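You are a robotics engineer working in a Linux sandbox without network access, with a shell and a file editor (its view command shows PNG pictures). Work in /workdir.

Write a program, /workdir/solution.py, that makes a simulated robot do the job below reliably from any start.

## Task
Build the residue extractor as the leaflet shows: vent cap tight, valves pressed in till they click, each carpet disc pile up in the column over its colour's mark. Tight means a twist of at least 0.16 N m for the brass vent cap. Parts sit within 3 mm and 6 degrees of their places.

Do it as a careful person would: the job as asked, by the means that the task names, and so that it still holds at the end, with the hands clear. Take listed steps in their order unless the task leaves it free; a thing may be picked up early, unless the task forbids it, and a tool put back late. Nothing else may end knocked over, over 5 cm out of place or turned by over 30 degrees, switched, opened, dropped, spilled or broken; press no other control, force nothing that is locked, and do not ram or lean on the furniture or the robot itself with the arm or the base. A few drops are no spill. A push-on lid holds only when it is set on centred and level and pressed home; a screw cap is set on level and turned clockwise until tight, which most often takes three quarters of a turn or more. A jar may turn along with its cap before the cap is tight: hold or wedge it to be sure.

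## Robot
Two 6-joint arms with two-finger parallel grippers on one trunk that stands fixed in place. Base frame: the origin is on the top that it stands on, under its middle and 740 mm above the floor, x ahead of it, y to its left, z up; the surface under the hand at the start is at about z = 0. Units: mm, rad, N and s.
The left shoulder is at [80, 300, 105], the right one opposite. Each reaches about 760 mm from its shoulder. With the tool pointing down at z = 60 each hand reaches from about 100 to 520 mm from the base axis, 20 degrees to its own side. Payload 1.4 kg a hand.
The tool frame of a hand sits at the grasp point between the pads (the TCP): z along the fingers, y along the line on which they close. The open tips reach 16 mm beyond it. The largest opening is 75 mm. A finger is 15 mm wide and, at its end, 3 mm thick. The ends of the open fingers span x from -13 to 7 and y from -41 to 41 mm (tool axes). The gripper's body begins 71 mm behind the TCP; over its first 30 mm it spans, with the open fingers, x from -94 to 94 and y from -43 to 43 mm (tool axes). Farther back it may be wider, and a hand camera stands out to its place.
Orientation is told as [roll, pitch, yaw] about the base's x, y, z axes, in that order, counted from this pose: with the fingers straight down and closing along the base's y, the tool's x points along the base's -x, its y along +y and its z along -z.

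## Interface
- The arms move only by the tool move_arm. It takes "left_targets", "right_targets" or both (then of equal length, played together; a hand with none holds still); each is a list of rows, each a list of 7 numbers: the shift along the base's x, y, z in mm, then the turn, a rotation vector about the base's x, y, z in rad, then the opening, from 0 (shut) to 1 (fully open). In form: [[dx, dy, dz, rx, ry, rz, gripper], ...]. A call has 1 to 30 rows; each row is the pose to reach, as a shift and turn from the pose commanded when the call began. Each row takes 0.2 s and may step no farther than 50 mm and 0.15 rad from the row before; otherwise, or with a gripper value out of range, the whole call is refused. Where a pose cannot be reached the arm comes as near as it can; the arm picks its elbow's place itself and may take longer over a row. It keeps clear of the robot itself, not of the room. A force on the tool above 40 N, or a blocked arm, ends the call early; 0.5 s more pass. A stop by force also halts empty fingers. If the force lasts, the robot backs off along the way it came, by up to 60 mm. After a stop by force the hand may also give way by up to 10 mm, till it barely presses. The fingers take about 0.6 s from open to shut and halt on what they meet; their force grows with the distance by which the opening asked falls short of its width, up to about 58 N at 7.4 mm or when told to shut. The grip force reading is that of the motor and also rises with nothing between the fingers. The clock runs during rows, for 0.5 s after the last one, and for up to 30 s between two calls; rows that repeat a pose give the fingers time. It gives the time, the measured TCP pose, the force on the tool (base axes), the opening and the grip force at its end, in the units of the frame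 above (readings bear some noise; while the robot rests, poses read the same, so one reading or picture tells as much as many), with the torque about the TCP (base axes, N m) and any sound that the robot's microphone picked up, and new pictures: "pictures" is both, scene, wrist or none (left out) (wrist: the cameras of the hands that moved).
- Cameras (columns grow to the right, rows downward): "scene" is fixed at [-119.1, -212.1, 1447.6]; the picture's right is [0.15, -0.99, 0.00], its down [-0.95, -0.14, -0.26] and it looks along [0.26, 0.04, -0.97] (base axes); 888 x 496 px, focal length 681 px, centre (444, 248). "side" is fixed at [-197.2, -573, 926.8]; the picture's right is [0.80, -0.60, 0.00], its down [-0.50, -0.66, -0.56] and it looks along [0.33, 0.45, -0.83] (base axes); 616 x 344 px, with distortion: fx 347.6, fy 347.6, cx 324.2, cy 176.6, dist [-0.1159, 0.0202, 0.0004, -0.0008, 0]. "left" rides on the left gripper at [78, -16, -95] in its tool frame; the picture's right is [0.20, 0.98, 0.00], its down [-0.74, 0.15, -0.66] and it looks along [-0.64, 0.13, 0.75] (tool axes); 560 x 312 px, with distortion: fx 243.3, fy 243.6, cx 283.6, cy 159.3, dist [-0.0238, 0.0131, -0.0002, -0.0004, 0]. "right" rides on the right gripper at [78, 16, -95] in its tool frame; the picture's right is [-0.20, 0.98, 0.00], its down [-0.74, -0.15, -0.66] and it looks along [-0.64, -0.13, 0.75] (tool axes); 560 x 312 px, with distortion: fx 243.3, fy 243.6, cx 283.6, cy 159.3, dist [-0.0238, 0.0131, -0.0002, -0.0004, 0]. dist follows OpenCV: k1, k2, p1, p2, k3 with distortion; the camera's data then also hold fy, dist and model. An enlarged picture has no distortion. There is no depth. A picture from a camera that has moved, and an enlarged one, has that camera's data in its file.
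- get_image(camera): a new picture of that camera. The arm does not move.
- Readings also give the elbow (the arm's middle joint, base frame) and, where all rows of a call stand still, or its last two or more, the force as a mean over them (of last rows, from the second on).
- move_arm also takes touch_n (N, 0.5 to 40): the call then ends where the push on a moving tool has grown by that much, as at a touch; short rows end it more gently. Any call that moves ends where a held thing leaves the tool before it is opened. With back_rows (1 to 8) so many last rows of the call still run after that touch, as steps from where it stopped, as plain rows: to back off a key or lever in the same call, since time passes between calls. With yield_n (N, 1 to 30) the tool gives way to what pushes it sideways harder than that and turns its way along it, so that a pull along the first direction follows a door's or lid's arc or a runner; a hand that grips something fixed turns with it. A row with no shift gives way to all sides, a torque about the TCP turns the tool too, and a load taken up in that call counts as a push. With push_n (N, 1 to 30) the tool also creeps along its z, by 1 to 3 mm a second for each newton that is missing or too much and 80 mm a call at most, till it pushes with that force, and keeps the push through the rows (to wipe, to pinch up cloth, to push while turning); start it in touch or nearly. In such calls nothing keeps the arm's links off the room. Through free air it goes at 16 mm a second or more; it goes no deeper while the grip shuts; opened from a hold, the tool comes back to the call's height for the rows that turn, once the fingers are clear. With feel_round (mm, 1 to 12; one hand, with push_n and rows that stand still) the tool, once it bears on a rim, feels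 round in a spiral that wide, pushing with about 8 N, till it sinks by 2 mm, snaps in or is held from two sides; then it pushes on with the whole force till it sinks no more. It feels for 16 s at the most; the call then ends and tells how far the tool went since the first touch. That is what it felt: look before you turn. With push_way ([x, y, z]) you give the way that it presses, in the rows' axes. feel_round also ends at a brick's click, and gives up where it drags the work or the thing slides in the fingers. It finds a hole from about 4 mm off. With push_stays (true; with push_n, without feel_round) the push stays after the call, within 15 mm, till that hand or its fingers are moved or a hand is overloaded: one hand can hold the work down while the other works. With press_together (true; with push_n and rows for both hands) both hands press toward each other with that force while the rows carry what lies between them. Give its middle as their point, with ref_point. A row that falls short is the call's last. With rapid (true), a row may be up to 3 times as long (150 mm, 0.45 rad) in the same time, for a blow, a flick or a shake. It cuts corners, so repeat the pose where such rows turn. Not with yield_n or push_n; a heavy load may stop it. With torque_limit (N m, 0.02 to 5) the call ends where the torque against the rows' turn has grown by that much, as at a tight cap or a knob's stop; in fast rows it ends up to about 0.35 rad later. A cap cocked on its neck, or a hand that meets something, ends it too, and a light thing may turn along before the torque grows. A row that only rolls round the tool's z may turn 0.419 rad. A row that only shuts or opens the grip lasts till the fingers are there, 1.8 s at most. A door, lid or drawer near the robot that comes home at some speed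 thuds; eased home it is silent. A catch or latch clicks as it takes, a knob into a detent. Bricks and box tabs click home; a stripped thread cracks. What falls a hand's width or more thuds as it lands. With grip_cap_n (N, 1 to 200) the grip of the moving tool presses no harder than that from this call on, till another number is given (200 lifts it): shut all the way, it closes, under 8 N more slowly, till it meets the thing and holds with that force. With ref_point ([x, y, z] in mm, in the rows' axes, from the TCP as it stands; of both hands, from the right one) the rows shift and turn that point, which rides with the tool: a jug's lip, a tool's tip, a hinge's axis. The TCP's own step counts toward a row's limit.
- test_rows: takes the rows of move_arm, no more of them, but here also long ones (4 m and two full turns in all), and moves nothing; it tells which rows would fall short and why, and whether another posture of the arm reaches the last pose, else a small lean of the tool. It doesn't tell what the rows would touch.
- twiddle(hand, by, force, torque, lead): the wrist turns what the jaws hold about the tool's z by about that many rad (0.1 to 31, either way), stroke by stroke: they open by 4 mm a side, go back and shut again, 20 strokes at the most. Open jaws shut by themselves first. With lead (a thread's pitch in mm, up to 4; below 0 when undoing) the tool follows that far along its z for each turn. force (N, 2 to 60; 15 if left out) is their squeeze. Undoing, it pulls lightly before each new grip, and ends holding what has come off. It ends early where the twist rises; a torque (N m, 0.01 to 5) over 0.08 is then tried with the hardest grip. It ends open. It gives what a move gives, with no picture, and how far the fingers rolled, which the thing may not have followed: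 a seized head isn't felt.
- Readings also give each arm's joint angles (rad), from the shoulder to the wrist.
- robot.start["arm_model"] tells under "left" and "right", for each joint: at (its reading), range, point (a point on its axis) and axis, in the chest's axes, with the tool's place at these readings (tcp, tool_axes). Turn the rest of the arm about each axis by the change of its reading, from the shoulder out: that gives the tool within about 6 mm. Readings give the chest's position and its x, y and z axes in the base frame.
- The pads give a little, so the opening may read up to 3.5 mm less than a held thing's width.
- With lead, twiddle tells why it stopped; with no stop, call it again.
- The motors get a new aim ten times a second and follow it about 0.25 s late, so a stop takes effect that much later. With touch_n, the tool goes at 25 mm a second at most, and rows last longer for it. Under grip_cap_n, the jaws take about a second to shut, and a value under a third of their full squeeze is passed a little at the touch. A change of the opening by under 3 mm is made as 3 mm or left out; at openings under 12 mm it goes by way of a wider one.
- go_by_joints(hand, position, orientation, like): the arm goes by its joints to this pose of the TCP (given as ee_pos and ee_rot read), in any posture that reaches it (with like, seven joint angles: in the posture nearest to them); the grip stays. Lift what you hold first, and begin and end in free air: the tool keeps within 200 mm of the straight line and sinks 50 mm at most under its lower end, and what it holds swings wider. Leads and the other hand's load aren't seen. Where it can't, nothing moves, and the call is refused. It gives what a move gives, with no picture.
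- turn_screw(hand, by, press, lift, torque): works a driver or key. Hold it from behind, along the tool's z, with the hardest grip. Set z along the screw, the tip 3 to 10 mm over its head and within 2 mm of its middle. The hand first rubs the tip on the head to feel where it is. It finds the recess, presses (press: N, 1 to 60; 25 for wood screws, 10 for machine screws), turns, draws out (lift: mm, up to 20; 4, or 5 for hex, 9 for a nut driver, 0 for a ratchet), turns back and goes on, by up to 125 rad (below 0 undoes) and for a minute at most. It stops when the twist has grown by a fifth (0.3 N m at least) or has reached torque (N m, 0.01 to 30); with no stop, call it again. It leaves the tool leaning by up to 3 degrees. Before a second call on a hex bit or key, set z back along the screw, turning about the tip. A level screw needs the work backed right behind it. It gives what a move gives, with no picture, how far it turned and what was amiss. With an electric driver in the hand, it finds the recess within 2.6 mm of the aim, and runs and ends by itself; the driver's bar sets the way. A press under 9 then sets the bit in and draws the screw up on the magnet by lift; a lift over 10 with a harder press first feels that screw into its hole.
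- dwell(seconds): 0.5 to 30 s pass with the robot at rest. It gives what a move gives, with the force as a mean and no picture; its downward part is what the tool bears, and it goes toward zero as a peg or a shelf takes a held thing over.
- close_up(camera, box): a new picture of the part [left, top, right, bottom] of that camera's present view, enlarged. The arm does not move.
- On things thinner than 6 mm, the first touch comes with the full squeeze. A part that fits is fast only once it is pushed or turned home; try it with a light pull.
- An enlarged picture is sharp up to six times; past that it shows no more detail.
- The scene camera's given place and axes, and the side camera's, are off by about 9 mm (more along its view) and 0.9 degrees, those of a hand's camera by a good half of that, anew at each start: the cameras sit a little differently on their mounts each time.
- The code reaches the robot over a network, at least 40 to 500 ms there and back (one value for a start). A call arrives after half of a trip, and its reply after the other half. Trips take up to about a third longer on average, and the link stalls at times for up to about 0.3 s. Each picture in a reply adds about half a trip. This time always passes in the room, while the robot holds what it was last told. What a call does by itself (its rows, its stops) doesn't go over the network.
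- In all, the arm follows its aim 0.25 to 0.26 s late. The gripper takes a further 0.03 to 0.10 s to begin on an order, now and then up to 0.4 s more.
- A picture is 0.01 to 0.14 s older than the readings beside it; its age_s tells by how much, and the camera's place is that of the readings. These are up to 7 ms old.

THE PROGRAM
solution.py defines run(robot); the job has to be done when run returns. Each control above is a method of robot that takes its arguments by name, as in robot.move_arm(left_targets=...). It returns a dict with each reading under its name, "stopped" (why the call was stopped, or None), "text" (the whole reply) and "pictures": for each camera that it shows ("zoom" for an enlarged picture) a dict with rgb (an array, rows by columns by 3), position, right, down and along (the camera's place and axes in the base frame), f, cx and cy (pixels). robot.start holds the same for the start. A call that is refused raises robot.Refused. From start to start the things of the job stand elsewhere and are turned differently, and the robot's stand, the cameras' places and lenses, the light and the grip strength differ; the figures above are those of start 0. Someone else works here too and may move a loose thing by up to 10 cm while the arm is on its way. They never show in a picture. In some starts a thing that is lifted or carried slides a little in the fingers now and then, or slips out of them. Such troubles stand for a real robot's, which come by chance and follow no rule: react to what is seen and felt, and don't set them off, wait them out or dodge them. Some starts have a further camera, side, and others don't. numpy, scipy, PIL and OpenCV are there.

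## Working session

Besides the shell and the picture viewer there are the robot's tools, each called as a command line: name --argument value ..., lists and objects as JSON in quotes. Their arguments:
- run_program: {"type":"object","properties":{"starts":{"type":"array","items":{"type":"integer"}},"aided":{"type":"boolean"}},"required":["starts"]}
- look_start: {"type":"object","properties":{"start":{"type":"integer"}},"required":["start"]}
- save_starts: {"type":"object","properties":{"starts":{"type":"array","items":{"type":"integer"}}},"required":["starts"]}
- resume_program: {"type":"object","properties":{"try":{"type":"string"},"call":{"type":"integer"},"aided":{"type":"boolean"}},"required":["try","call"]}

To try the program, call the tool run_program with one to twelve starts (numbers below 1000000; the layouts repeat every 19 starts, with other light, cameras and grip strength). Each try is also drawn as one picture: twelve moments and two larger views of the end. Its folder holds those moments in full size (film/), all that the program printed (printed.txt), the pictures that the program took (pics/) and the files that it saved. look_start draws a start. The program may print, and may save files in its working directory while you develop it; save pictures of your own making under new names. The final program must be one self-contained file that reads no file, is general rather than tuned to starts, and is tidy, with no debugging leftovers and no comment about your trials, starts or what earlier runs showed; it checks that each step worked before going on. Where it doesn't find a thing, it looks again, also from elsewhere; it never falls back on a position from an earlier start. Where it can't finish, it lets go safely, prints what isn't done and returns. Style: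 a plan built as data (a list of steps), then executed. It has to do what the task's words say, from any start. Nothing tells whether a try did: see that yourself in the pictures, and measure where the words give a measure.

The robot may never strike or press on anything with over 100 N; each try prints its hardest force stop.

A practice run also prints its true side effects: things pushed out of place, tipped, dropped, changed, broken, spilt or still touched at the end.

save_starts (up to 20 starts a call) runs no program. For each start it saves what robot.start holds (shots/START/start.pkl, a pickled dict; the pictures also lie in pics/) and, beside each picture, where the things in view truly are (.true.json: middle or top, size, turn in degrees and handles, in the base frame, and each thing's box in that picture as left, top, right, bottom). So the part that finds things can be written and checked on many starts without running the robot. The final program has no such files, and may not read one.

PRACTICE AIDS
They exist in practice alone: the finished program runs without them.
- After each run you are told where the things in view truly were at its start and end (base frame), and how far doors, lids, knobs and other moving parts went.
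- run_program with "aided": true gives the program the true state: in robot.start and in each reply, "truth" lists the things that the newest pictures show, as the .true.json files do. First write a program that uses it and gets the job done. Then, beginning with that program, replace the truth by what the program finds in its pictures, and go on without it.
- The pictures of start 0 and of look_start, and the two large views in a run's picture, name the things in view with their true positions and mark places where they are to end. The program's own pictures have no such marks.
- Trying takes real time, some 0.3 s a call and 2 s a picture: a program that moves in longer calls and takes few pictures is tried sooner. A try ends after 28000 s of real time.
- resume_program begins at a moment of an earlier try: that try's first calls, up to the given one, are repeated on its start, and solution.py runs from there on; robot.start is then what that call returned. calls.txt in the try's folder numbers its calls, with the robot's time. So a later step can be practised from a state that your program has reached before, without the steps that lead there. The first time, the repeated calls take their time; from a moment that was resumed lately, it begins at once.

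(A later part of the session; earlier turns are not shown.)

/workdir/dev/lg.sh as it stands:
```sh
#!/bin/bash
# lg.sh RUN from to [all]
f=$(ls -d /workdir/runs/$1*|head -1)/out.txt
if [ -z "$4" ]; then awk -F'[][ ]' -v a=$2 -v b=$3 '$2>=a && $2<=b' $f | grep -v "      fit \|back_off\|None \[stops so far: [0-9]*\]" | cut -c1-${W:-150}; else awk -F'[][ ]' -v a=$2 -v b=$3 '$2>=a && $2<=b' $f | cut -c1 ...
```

View /workdir/v/a.png

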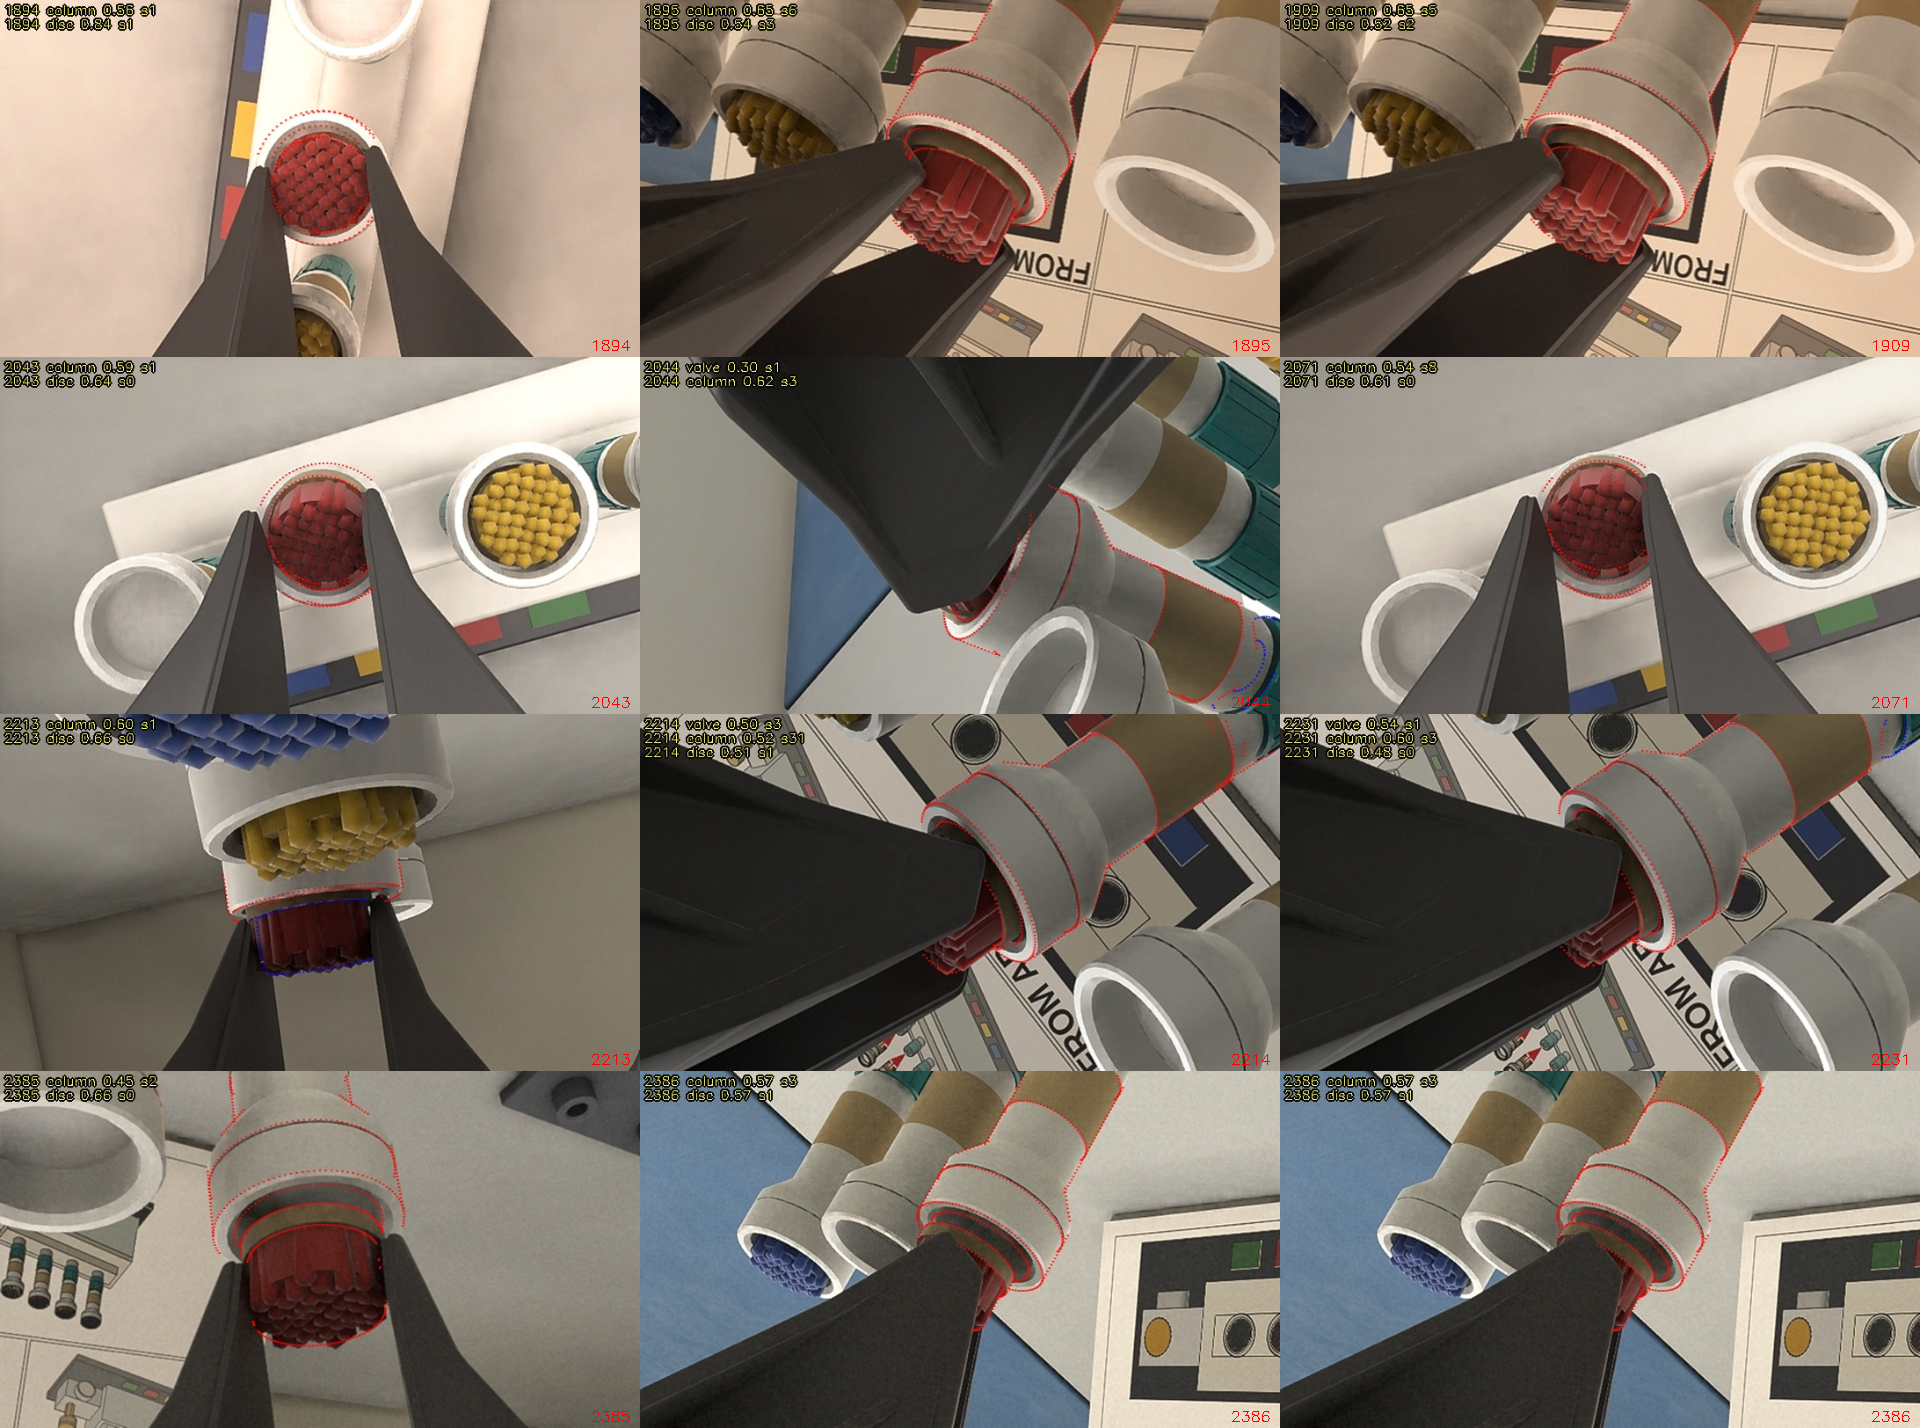

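```bash
cd /workdir/dev; F='NOFIT\|inspect\|face\|confirm\|line_up\|group'; ./lg.sh 026_start254 229 402 | grep -v "$F" | cut -c1-125| awk 'NR<=22 || /enter|TROUBLE|PICK/'; echo; ./lg.sh 026_start254 700 960 | grep -v "$F" | cut -c1-125 | awk 'NR<=22 || /enter|TROUBLE|PICK/';echo; ./lg.sh 026_start254 1515 1654 | grep -v "$F" | cut -c1-125 | awk 'NR<=20 || /enter|TROUBLE|PICK/'
```

```text
[229 427s]     placing cap aside 0.19 lean 0.34 depth 11.04 seen [cap base]
[229 427s]   verify <Seat> cap@[290,-148,90] [right] [9.50 13] -> True
[229 427s] ===== put the rack into the tank cpu 35.57
[229 427s]   PICK left rack@[444,67,32] final lean 24 h 53 cost 0.04 0.11
[234 442s]   recheck left rack@[444,67,32]
[240 447s]     steer [ 0.7 -0.2 -3.2] [ 0.   0.1 -0. ] -> [ 0.3  0.1 -0.6] in 2
[241 449s]     pinch 5.30 of 5.60 F 50.80
[242 451s]   insert left <Seat> <Stance>
[246 461s]   watchers left <Seat> <Stance> -> [left right]
[250 461s]     placing rack aside 1.66 lean 1.37 depth -7.95 seen [rack base]
[257 472s]     steer [-0.3 -1.7 -5. ] [-1.6 -0.8  0.2] -> [-0.4 -0.3 -1.5] in 7
[259 472s]     placing rack aside 0.79 lean 0.18 depth -3.96 seen [rack base]
[266 481s]     steer [ 0.8  0.1 -1. ] [-0.3 -0.1  0. ] -> [ 1.3 -1.1  1.7] in 7
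[268 481s]     placing rack aside 1.91 lean 0.31 depth -0.99 seen [rack base]
[275 490s]     steer [ 0.9 -1.8  2. ] [-0.5  0.  -0. ] -> [-0.1  0.5 -0.4] in 7
[277 490s]     placing rack aside 1.75 lean 0.76 depth -3.84 seen [rack base]
[280 494s]     steer [ 0.7  1.6 -0.8] [ 0.3 -0.   0.1] -> [-0.3 -0.1 -0.3] in 3
[282 494s]     placing rack aside 0.66 lean 0.59 depth -3.19 seen [rack base]
[283 496s]     steer [-0.4 -0.5 -0.2] [-0.1  0.3 -0. ] -> [-0.1 -0.2 -0.3] in 1
[285 496s]     placing rack aside 0.31 lean 0.62 depth -3.19 seen [rack base]
[288 500s]     placing rack aside 2.21 lean 0.68 depth 5.13 seen [rack base]
[288 500s]   enter left [left right] <Seat> -> False
[304 514s]   enter left [left right] <Seat> -> False
[321 529s]   enter left [left right] <Seat> -> False
[374 580s]   enter left [left right] <Seat> -> False
[380 584s]   TROUBLE the rack would not go in
[396 613s]   PICK right rack@[443,70,32] final lean 24 h 53 cost 0.66 0.09
[402 622s]   TROUBLE the fingers have missed the rack

[702 1027s]     steer [-2.3 -3.4 -1.2] [-0.2  0.6 -0.1] -> [-1.3 -4.4 -1.8] in 8
[704 1027s]     placing lid aside 3.95 lean 1.31 depth -4.31 seen [lid base]
[712 1038s]     steer [-1.4 -3.7 -1.3] [-0.3  0.8 -0.3] -> [-2.1 -3.4 -1.9] in 8
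[714 1038s]     placing lid aside 3.74 lean 1.25 depth -4.76 seen [lid base]
[722 1048s]     steer [-1.8 -3.3 -1.7] [-0.5  0.5 -0.2] -> [-1.5 -3.6 -1.9] in 8
[724 1048s]     placing lid aside 3.71 lean 1.24 depth -4.82 seen [lid base]
[732 1058s]     steer [-1.5 -3.4 -1.8] [-0.3  0.7 -0.2] -> [-1.5 -3.4 -1.7] in 8
[734 1058s]     placing lid aside 3.62 lean 1.29 depth -4.65 seen [lid base]
[742 1068s]     steer [-1.4 -3.3 -1.6] [-0.4  0.7 -0.2] -> [-1.6 -3.4 -1.6] in 8
[744 1068s]     placing lid aside 3.64 lean 1.26 depth -4.50 seen [lid base]
[747 1071s]     placing lid aside 3.60 lean 0.92 depth -3.76 seen [lid base]
[747 1071s]   enter right [right left] <Seat> -> False
[753 1074s]     placing lid aside 4.72 lean 1.13 depth -7.51 seen [lid base]
[761 1086s]     steer [-1.4 -4.4 -4.5] [-0.   0.7 -0.4] -> [-0.9 -3.1 -1.4] in 8
[763 1086s]     placing lid aside 3.33 lean 0.96 depth -4.40 seen [lid base]
[771 1096s]     steer [-0.6 -3.2 -1.4] [-0.   0.5 -0.2] -> [-0.7 -3.5 -2. ] in 8
[773 1096s]     placing lid aside 3.62 lean 1.14 depth -4.99 seen [lid base]
[781 1106s]     steer [-0.4 -3.5 -2. ] [-0.6  0.3 -0.2] -> [-0.8 -3.6 -0.9] in 8
[783 1106s]     placing lid aside 3.57 lean 1.03 depth -3.74 seen [lid base]
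[791 1116s]     steer [-0.5 -3.5 -0.7] [-0.3  0.5 -0.3] -> [-0.9 -3.6 -1.3] in 8
[793 1116s]     placing lid aside 3.63 lean 1.11 depth -4.19 seen [lid base]
[801 1126s]     steer [-0.7 -3.5 -1.2] [-0.3  0.5 -0.2] -> [-1.2 -3.5 -1.6] in 8
[816 1139s]   enter right [right left] <Seat> -> False
[885 1208s]   enter right [right left] <Seat> -> False
[954 1276s]   enter right [right left] <Seat> -> False
[960 1280s]   TROUBLE the lid would not go in

[1515 1997s]     placing column aside 0.46 lean 0.51 depth 13.58 seen [column valve lid]
[1515 1997s]   verify <Seat> column@[290,-28,164] [left right] -> True
[1515 1997s] ===== put column 3 into its valve cpu 121.59
[1515 1997s]   PICK left column@[366,348,32] final lean 40 h 60.50 cost 0.00 0.13
[1519 2009s]   recheck left column@[366,348,32]
[1524 2014s]     steer [ 0.8 -1.5  2.4] [-0.1 -0.5 -0.1] -> [ 0.4 -0.3  1. ] in 1
[1525 2017s]     pinch 28.40 of 28.80 F 15.80
[1526 2019s]   insert left <Seat> <Stance>
[1530 2029s]   watchers left <Seat> <Stance> -> [left right]
[1534 2029s]     placing column aside 3.77 lean 0.69 depth -35.95 seen [valve lid column]
[1538 2037s]     steer [ -1.9   0.8 -11.3] [-0.5 -0.3  0. ] -> [-0.1  0.2  0.3] in 3
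[1540 2037s]     placing column aside 1.09 lean 0.17 depth -2.76 seen [valve lid column]
[1543 2042s]     steer [ 0.5 -0.4  0.2] [-0.4 -0.5  0. ] -> [-0.2 -0.2 -0.4] in 3
[1545 2042s]     placing column aside 0.56 lean 0.48 depth -3.34 seen [valve lid column]
[1548 2045s]     placing column aside 0.22 lean 1.22 depth 4.33 seen [valve lid column]
[1548 2045s]   enter left [left right] <Seat> -> True
[1553 2051s]     placing column aside 0.30 lean 0.61 depth 13.48 seen [valve lid column]
[1553 2051s]   verify <Seat> column@[289,13,163] [left right] -> True
[1553 2051s] ===== put column 4 into its valve cpu 123.46
[1557 2051s]   PICK left column@[150,356,33] final lean 32 h 60.50 cost 0.48 0.70
[1596 2114s]   enter left [left right] <Seat> -> False
[1611 2129s]   enter left [left right] <Seat> -> False
[1625 2142s]   enter left [left right] <Seat> -> False
[1648 2164s]   enter left [left right] <Seat> -> False
[1654 2168s]   TROUBLE the column would not go in
```

```bash
cd /workdir; wc -l src/*; cat solution.py; cat dev/d2.py
```

```text
   294 src/p10_scout.py
   288 src/p11_carry.py
   167 src/p12_work.py
   353 src/p13_fit.py
    91 src/p14_plan.py
   171 src/p1_geometry.py
   219 src/p2_shapes.py
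   127 src/p3_parts.py
   390 src/p4_vision.py
    93 src/p5_body.py
   142 src/p6_search.py
   243 src/p7_hand.py
   128 src/p8_planner.py
   221 src/p9_cell.py
  2927 total
import sys; sys.path.insert(0,'/workdir/dev')
import d2
d2.S.MOST_TROUBLES=14; d2.trimmed((),3200,5)
def run(robot): d2.go(robot)
from d1 import *
import d1
traced(S.Scout,'recheck','complete','doubt'); traced(S.Scout,'read_marks',result=True)
traced(S.Porter,'set_down','set_aside','back_off','write_off','recover')
traced(S.Fitter,'insert','line_up','clearing_trip'); traced(S.Fitter,'enter','verify','stroke','watchers',result=True)
def wrap(cls,name):
    def deco(g):
        fn=getattr(cls,name); setattr(cls,name,functools.wraps(fn)(lambda *a,**k:g(fn,*a,**k)))
    return deco
def deg(v): return np.degrees(v).round(1)
@wrap(S.Porter,'pick')
def _(fn,self,t):
    say('  PICK',t.hand,t.thing,'final' if t.final else 'to '+fmt(t.put.part),'lean',round(math.degrees(t.grip.lean)),'h',t.grip.height,'cost',t.take.cost,t.put.cost); return fn(self,t)
@wrap(S.Porter,'pinch')
def _(fn,self,h,t,g,sq):
    try: return fn(self,h,t,g,sq)
    finally: say('    pinch',h.opening,'of',g.width,'F',d1.TAP.last.get(h.name+'_finger_force'))
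@wrap(S.Hand,'steer')
def _(fn,self,miss,scales,*a):
    e=miss()[1]; n=d1.TAP.n; r=fn(self,miss,scales,*a); f=miss()[1]; say('    steer',e[:3].round(1),deg(e[3:]),'->',f[:3].round(1),'in',d1.TAP.n-n); return r
@wrap(S.Fitter,'look_at')
def _(fn,self,names,seat,t,*a):
    r=fn(self,names,seat,t,*a); a_,l,d=self.placing(seat,t); say('    placing',t.kind,'aside',a_,'lean',math.degrees(l),'depth',d,'seen',[x.kind for x in r]); return r
@wrap(S.Fitter,'bear_down')
def _(fn,self,h,t):
    p=h.pose; r=fn(self,h,t); say('    pushed',(h.pose-p)[:3,3],self.cell.sounds); return r
@wrap(S.Job,'advance')
def _(fn,self):
    T=d1.TAP; os.makedirs('cp',exist_ok=True)
    if self.plan:
        pickle.dump(self,open(f'cp/{T.n:04d}.pkl','wb'))
        if 'cmp' not in T.__dict__: T.cmp=1; say('missing',self.scout.missing()); compare(self.cell,start_number())
        say('=====',next((s.title for s in self.open_steps()),'END'),'cpu',time.process_time())
        if STOP(self): return False
    try:
        if not self.plan:
            if self.untidy: self.fitter.porter.recover(self.untidy-1); self.untidy=0
            self.scout.survey(); self.plan=make_plan(self.scout.read_marks()); return True
        return fn(self)
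    except Trouble as e: say('  TROUBLE',str(e)); raise
STOP=lambda job:False
def go(robot,resume=None,finish=True):
    tap=Tap(robot)
    try:
        if resume: job=pickle.load(open(resume,'rb')); job.cell.robot=tap; tap.cmp=1
        else: job=Job(tap)
        try: job.work()
        finally:
            if finish: job.finish()
    except Exception: say(traceback.format_exc()); print(traceback.format_exc()[-300:])
    finally: tap.dump()
def trimmed(skip=(),tmax=1e9,tries=5):
    global STOP
    def stop(job):
        job.plan=[s for s in job.plan if s.seat.kind not in skip]
        for s in job.open_steps()[:1]:
            if job.tries.get(s,0)>=tries:
                say('  SKIPPING',s.title); print('SKIP',s.title); job.plan=[p for p in job.plan if not p.seat.rests_on(s.seat)]
        return d1.TAP.t>tmax
    STOP=stop
```

```bash
cd /workdir/src; cat p7_hand.py
```

```text
# ------------------------------------------------------------ driving an arm

WEIGHTS = {"rack": 0.8, "lid": 1.6, "cap": 0.4}


class Trouble(Exception):
    """A step that did not go as it should."""


class Hand:
    """One arm with its gripper and camera.

    The joints stick and trail their aim. So the aim leads each joint by its
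    friction band while it moves, and returns to the band's middle at rest.
    """

    BAND = np.array([0.009, 0.018, 0.019, 0.02, 0.019, 0.014])
    RESPONSE = np.array([0.38, 0.55, 0.55, 0.33, 0.33, 0.38])
    STIFFNESS = np.array([80.0, 80.0, 80.0, 10.0, 10.0, 10.0]) * 1000

    def __init__(self, cell, name):
        self.cell, self.name, self.side = cell, name, SIDES[name]
        start = cell.robot.start
        self.wrist = Wrist(cell.filter, self.side, self.read_joints(start))
        self.camera = Node(cell.filter, camera_pose(start["pictures"][name]),
                           [4.5] * 3 + [0.005] * 3, self.wrist, (0, 0, 0))
        self.lens = View(start["pictures"][name], self.camera)
        self.leads = np.array([-self.BAND, self.BAND])
        self.squeeze = None
        self.load, self.load_width, self.mishaps = None, 0.0, []
        self.read(start)
        self.aim, self.grip = self.wrist.joints, self.opening

    def read_joints(self, reply):
        """Joint angles, from their coarse readings sharpened by the tool's pose."""
        a, b, _, c, d, e, f = reply[self.name + "_joint angles"]
        joints = np.array([-self.side * a, b, c, d, -self.side * (e - np.pi / 2), -self.side * f])
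        axes = Rotation.from_euler("xyz", reply[self.name + "_ee_rot"]).as_matrix() @ FINGERS_DOWN
        told, pose = frame(reply[self.name + "_ee_pos"], axes), tool_pose(self.side, joints)
        weights = np.repeat([0.006, 1.0], 3)
        slopes = joint_twists(self.side, joints, pose[:3, 3]) * weights[:, None]
        miss = twist_between(pose, told, pose[:3, 3]) * weights
        return joints + np.linalg.solve(slopes.T @ slopes + np.eye(6), slopes.T @ miss)

    def read(self, reply):
        self.wrist.read(self.read_joints(reply))
        self.opening = float(reply[self.name + "_opening"])

    @property
    def pose(self):
        return self.wrist.pose

    @property
    def joints(self):
        return self.wrist.angles

    @property
    def fingers(self):
        return finger_shape(round(max(self.opening, self.load_width), 1)).solids.moved(self.pose).grown(0.7)

    @property
    def solids(self):
        balls = [link_balls(joint_frames(self.side, self.joints)), carry_balls(self.pose, palm_balls(self.side))]
        return Solids.join([self.fingers, ball_solids(np.vstack(balls))])

    @property
    def load_balls(self):
        return self.load and carry_balls(self.load.local, self.load.shape.balls)

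    @property
    def sag(self):
        return self.sag_at(self.joints)

    def sag_at(self, joints):
        if not self.load:
            return np.zeros(6)
        return self.bias(joints, UP * WEIGHTS.get(self.load.kind, 0.1), carry(self.load.local, self.load.middle))

    @property
    def rest_aim(self):
        return self.wrist.joints + self.leads.mean(0) + self.sag

    def room(self, joints):
        """How far true joint angles, or their readings, are from the nearest stop."""
        return np.minimum(joint_room(joints), joint_room(self.wrist.reading_for(joints)))

    def take_aim(self):
        """Tells the arm to stay where it is, after which its aim is known."""
        self.aim = a, b, c, d, e, f = within_stops(self.rest_aim)
        pose = tool_pose(self.side, self.aim)
        angles = Rotation.from_matrix(pose[:3, :3] @ FINGERS_DOWN).as_euler("xyz")
        posture = np.array([-self.side * a, b, 0, c, d, np.pi / 2 - self.side * e, -self.side * f])
        with suppress(Trouble):
            self.cell.call("go_by_joints", hand=self.name, position=pose[:3, 3].tolist(),
                           orientation=angles.tolist(), like=posture.tolist())

    def send(self, aims, **options):
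        """Runs through the joint aims, a row each, split where a row is too long."""
        aims = within_stops(aims)
        stops, last = [], tool_pose(self.side, self.aim)
        for start, end in zip([self.aim, *aims], aims):
            for count in itertools.count(1):
                part = [start + (end - start) * (i + 1) / count for i in range(count)]
                poses = [tool_pose(self.side, aim) for aim in part]
                steps = np.array([twist_between(a, b, a[:3, 3]) for a, b in zip([last, *poses], poses)])
                if norm(steps[:, :3], axis=1).max() < 48 and norm(steps[:, 3:], axis=1).max() < 0.145:
                    break
            stops, last = stops + list(zip(part, poses)), poses[-1]
        if self.squeeze:
            options["grip_cap_n"] = self.squeeze
        for first in range(0, len(stops), 30):
            batch, origin = stops[first:first + 30], tool_pose(self.side, self.aim)
            rows = [self.row(origin, pose, self.grip) for _, pose in batch]
            reply = self.cell.call("move_arm", **{self.name + "_targets": rows}, **options)
            self.aim = batch[-1][0]
            if reply["stopped"]:
                self.aim = self.wrist.joints
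                raise Trouble(f"the {self.name} arm was stopped: {reply['stopped']}")

    def objection(self, path, opening):
        """How the robot, which keeps clear of itself, takes some joint angles:
        0 if they are free, 0.5 if they leave no play at their end, infinite if it won't follow them."""
        path = [self.wrist.reading_for(joints) for joints in path[-12:]]
        aloft = np.r_[path[0][0], 0.0, 1.3, 1.0, 0.0, path[0][5]]
        lead_in = [*np.linspace(self.aim, aloft, 7)[1:], *np.linspace(aloft, path[0], 7)[1:-1]]
        poses = [tool_pose(self.side, joints) for joints in lead_in + path]
        play = [shifted(poses[-1], (x, y, -3)) for x, y in ((7, 0), (0, 7), (-7, 0), (0, -7))]
        rows = [self.row(tool_pose(self.side, self.aim), pose, opening) for pose in poses + play]
        short = re.search(r"fall short: row ([\d, ]+)", self.cell.call("test_rows", **{self.name + "_targets": rows})["text"])
        rows = [int(row) for row in re.findall(r"\d+", short[1])] if short else []
        return max([0.0] + [math.inf if row <= len(poses) else 0.5 for row in rows if row > len(lead_in)])

    @staticmethod
    def row(origin, pose, opening):
        return [*twist_between(origin, pose, origin[:3, 3]).tolist(), min(1.0, opening / FULL_OPENING)]

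    def bias(self, joints, force, point=(0, 0, 0)):
        """The shift of the aim that makes a point in the tool frame push with a force."""
        place = carry(tool_pose(self.side, joints), point)
        return joint_twists(self.side, joints, place)[:3].T @ force / self.STIFFNESS

    def glide(self, path, hold=3, free=True, force=None, point=(0, 0, 0), relax=True):
        """Follows true joint angles and comes to rest at the last of them."""
        path = [self.wrist.reading_for(joints) for joints in path]
        aims, way, last = [], np.zeros(6), self.wrist.joints
        for joints in path:
            moving = np.abs(joints - last) > 0.0008
            way, last = np.where(moving, np.sign(joints - last), way), np.where(moving, joints, last)
            aims.append(joints + self.leads.mean(0) + way * (self.leads[1] - self.leads[0]) / 2)
        aims += [aims[-1]] * (hold - 1) + [path[-1] + self.leads.mean(0)] * relax
        if force is not None:
            aims = [aim + self.bias(aim, force, point) for aim in aims]
        aims = [aim + self.sag_at(aim) for aim in aims]
        self.send(aims)
        miss = path[-1] - self.wrist.joints
        if free and np.abs(miss).max() > 0.04:
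            self.take_aim()
            self.send([*spaced(self.aim, aims[-2], 0.05), aims[-2], aims[-1]])
            if np.abs(path[-1] - self.wrist.joints).max() > 0.05:
                self.take_aim()
                raise Trouble(f"the {self.name} arm did not get where it was sent")
        elif free and hold >= 3 and np.abs(miss).max() < 0.03:
            self.learn(way, 0.45 * np.clip(miss, -0.012, 0.012))

    def line(self, *targets, step=8.0):
        """Joint angles along straight lines through tool poses."""
        poses = []
        for start, end in zip([self.pose, *targets], targets):
            twists = spaced(np.zeros(6), twist_between(start, end, start[:3, 3]), [step] * 3 + [step / 120] * 3)
            poses += [nudged(start, twist, start[:3, 3]) for twist in twists]
        path = solve_joints(self.side, np.array(poses))
        if joint_room(path).min() < 0:
            raise Trouble(f"the {self.name} arm cannot keep to a straight line")
        return path

    def pulse(self, change):
        """A brief tug that moves stuck joints by a small, bounded amount."""
        way, before = np.sign(change), self.wrist.joints
        tug = np.where(way > 0, self.leads[1], self.leads[0]) + way * 0.003 + change / self.RESPONSE
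        self.send([np.where(way != 0, before + self.sag + tug, self.rest_aim), self.rest_aim + change])
        short = (change - (self.wrist.joints - before)) / self.RESPONSE
        self.learn(way, 0.7 * np.clip(short, -0.016, 0.016))

    def learn(self, way, shift):
        """Shifts the edges of the friction bands that the joints just ran on."""
        self.leads += shift * np.array([way < 0, way > 0]) + 0.4 * shift * np.array([way > 0, way < 0])
        middle, half = self.leads.mean(0), (self.leads[1] - self.leads[0]) / 2
        self.leads = np.clip(middle, -0.04, 0.04) + np.outer([-1, 1], np.clip(half, 0.6 * self.BAND, 1.7 * self.BAND))

    def small_step(self, point, twist, scales):
        """The joint change for a small twist about a point. It moves as few joints as
        will put the tool's turn right, since each one that comes unstuck lands a little off."""
        slopes = scales @ joint_twists(self.side, self.joints, point)
        wanted, best = scales @ twist, (math.inf, None)
        for used in map(np.array, itertools.product((0, 1), repeat=6)):
            part = slopes * used
            change = np.linalg.solve(part.T @ part + np.eye(6) * 100, part.T @ wanted)
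            cost = np.sum((part @ change - wanted) ** 2) + np.sum((part * (0.0007 + 0.2 * np.abs(change))) ** 2)
            best = min(best, (cost + 100 * change @ change, change), key=lambda item: item[0])
        if np.abs(slopes @ best[1] - wanted)[3:].max() < 0.9:
            return best[1]
        change = np.linalg.solve(slopes.T @ slopes + np.eye(6) * 30, slopes.T @ wanted)
        return change / max(1.0, np.abs(change).max() / 0.15)

    def steer(self, miss, scales, tries=7):
        """Nudges the arm till the scaled twist that miss() gives is within one.
        If that fails, it may have met something, and what it felt is not learnt."""
        leads = self.leads.copy()
        for attempt in range(tries):
            point, twist = miss()
            if np.abs(scales @ twist).max() < 1:
                return
            if attempt == 4 and np.abs(scales @ twist).max() > 4:
                self.leads = leads.copy()
                self.take_aim()
            change = self.small_step(point, twist, scales)
            if np.abs(change).max() > 0.016:
                self.glide([self.joints + change])
            elif change.any():
                self.pulse(change)
        if np.abs(scales @ miss()[1]).max() > 3:
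            self.leads = leads

    @contextmanager
    def trying(self, tool):
        """Remembers the tool pose if there is trouble at it."""
        try:
            yield
        except Trouble:
            self.mishaps.append(tool)
            raise

    def wariness(self, tools):
        """What tool poses cost for being like those at which there was trouble."""
        cost = np.zeros(tools.shape[:-2])
        for mishap in self.mishaps:
            near = norm(tools[..., :3, 3] - mishap[:3, 3], axis=-1) < 25
            cost += near * (0.7 + 2 * np.exp(-(norm(tools[..., :3, :3] - mishap[:3, :3], axis=(-2, -1)) / 0.6) ** 2))
        return cost

    def set_fingers(self, opening, squeeze=None):
        self.grip, self.squeeze = opening, squeeze or self.squeeze
        self.send([self.aim] * 2)
```

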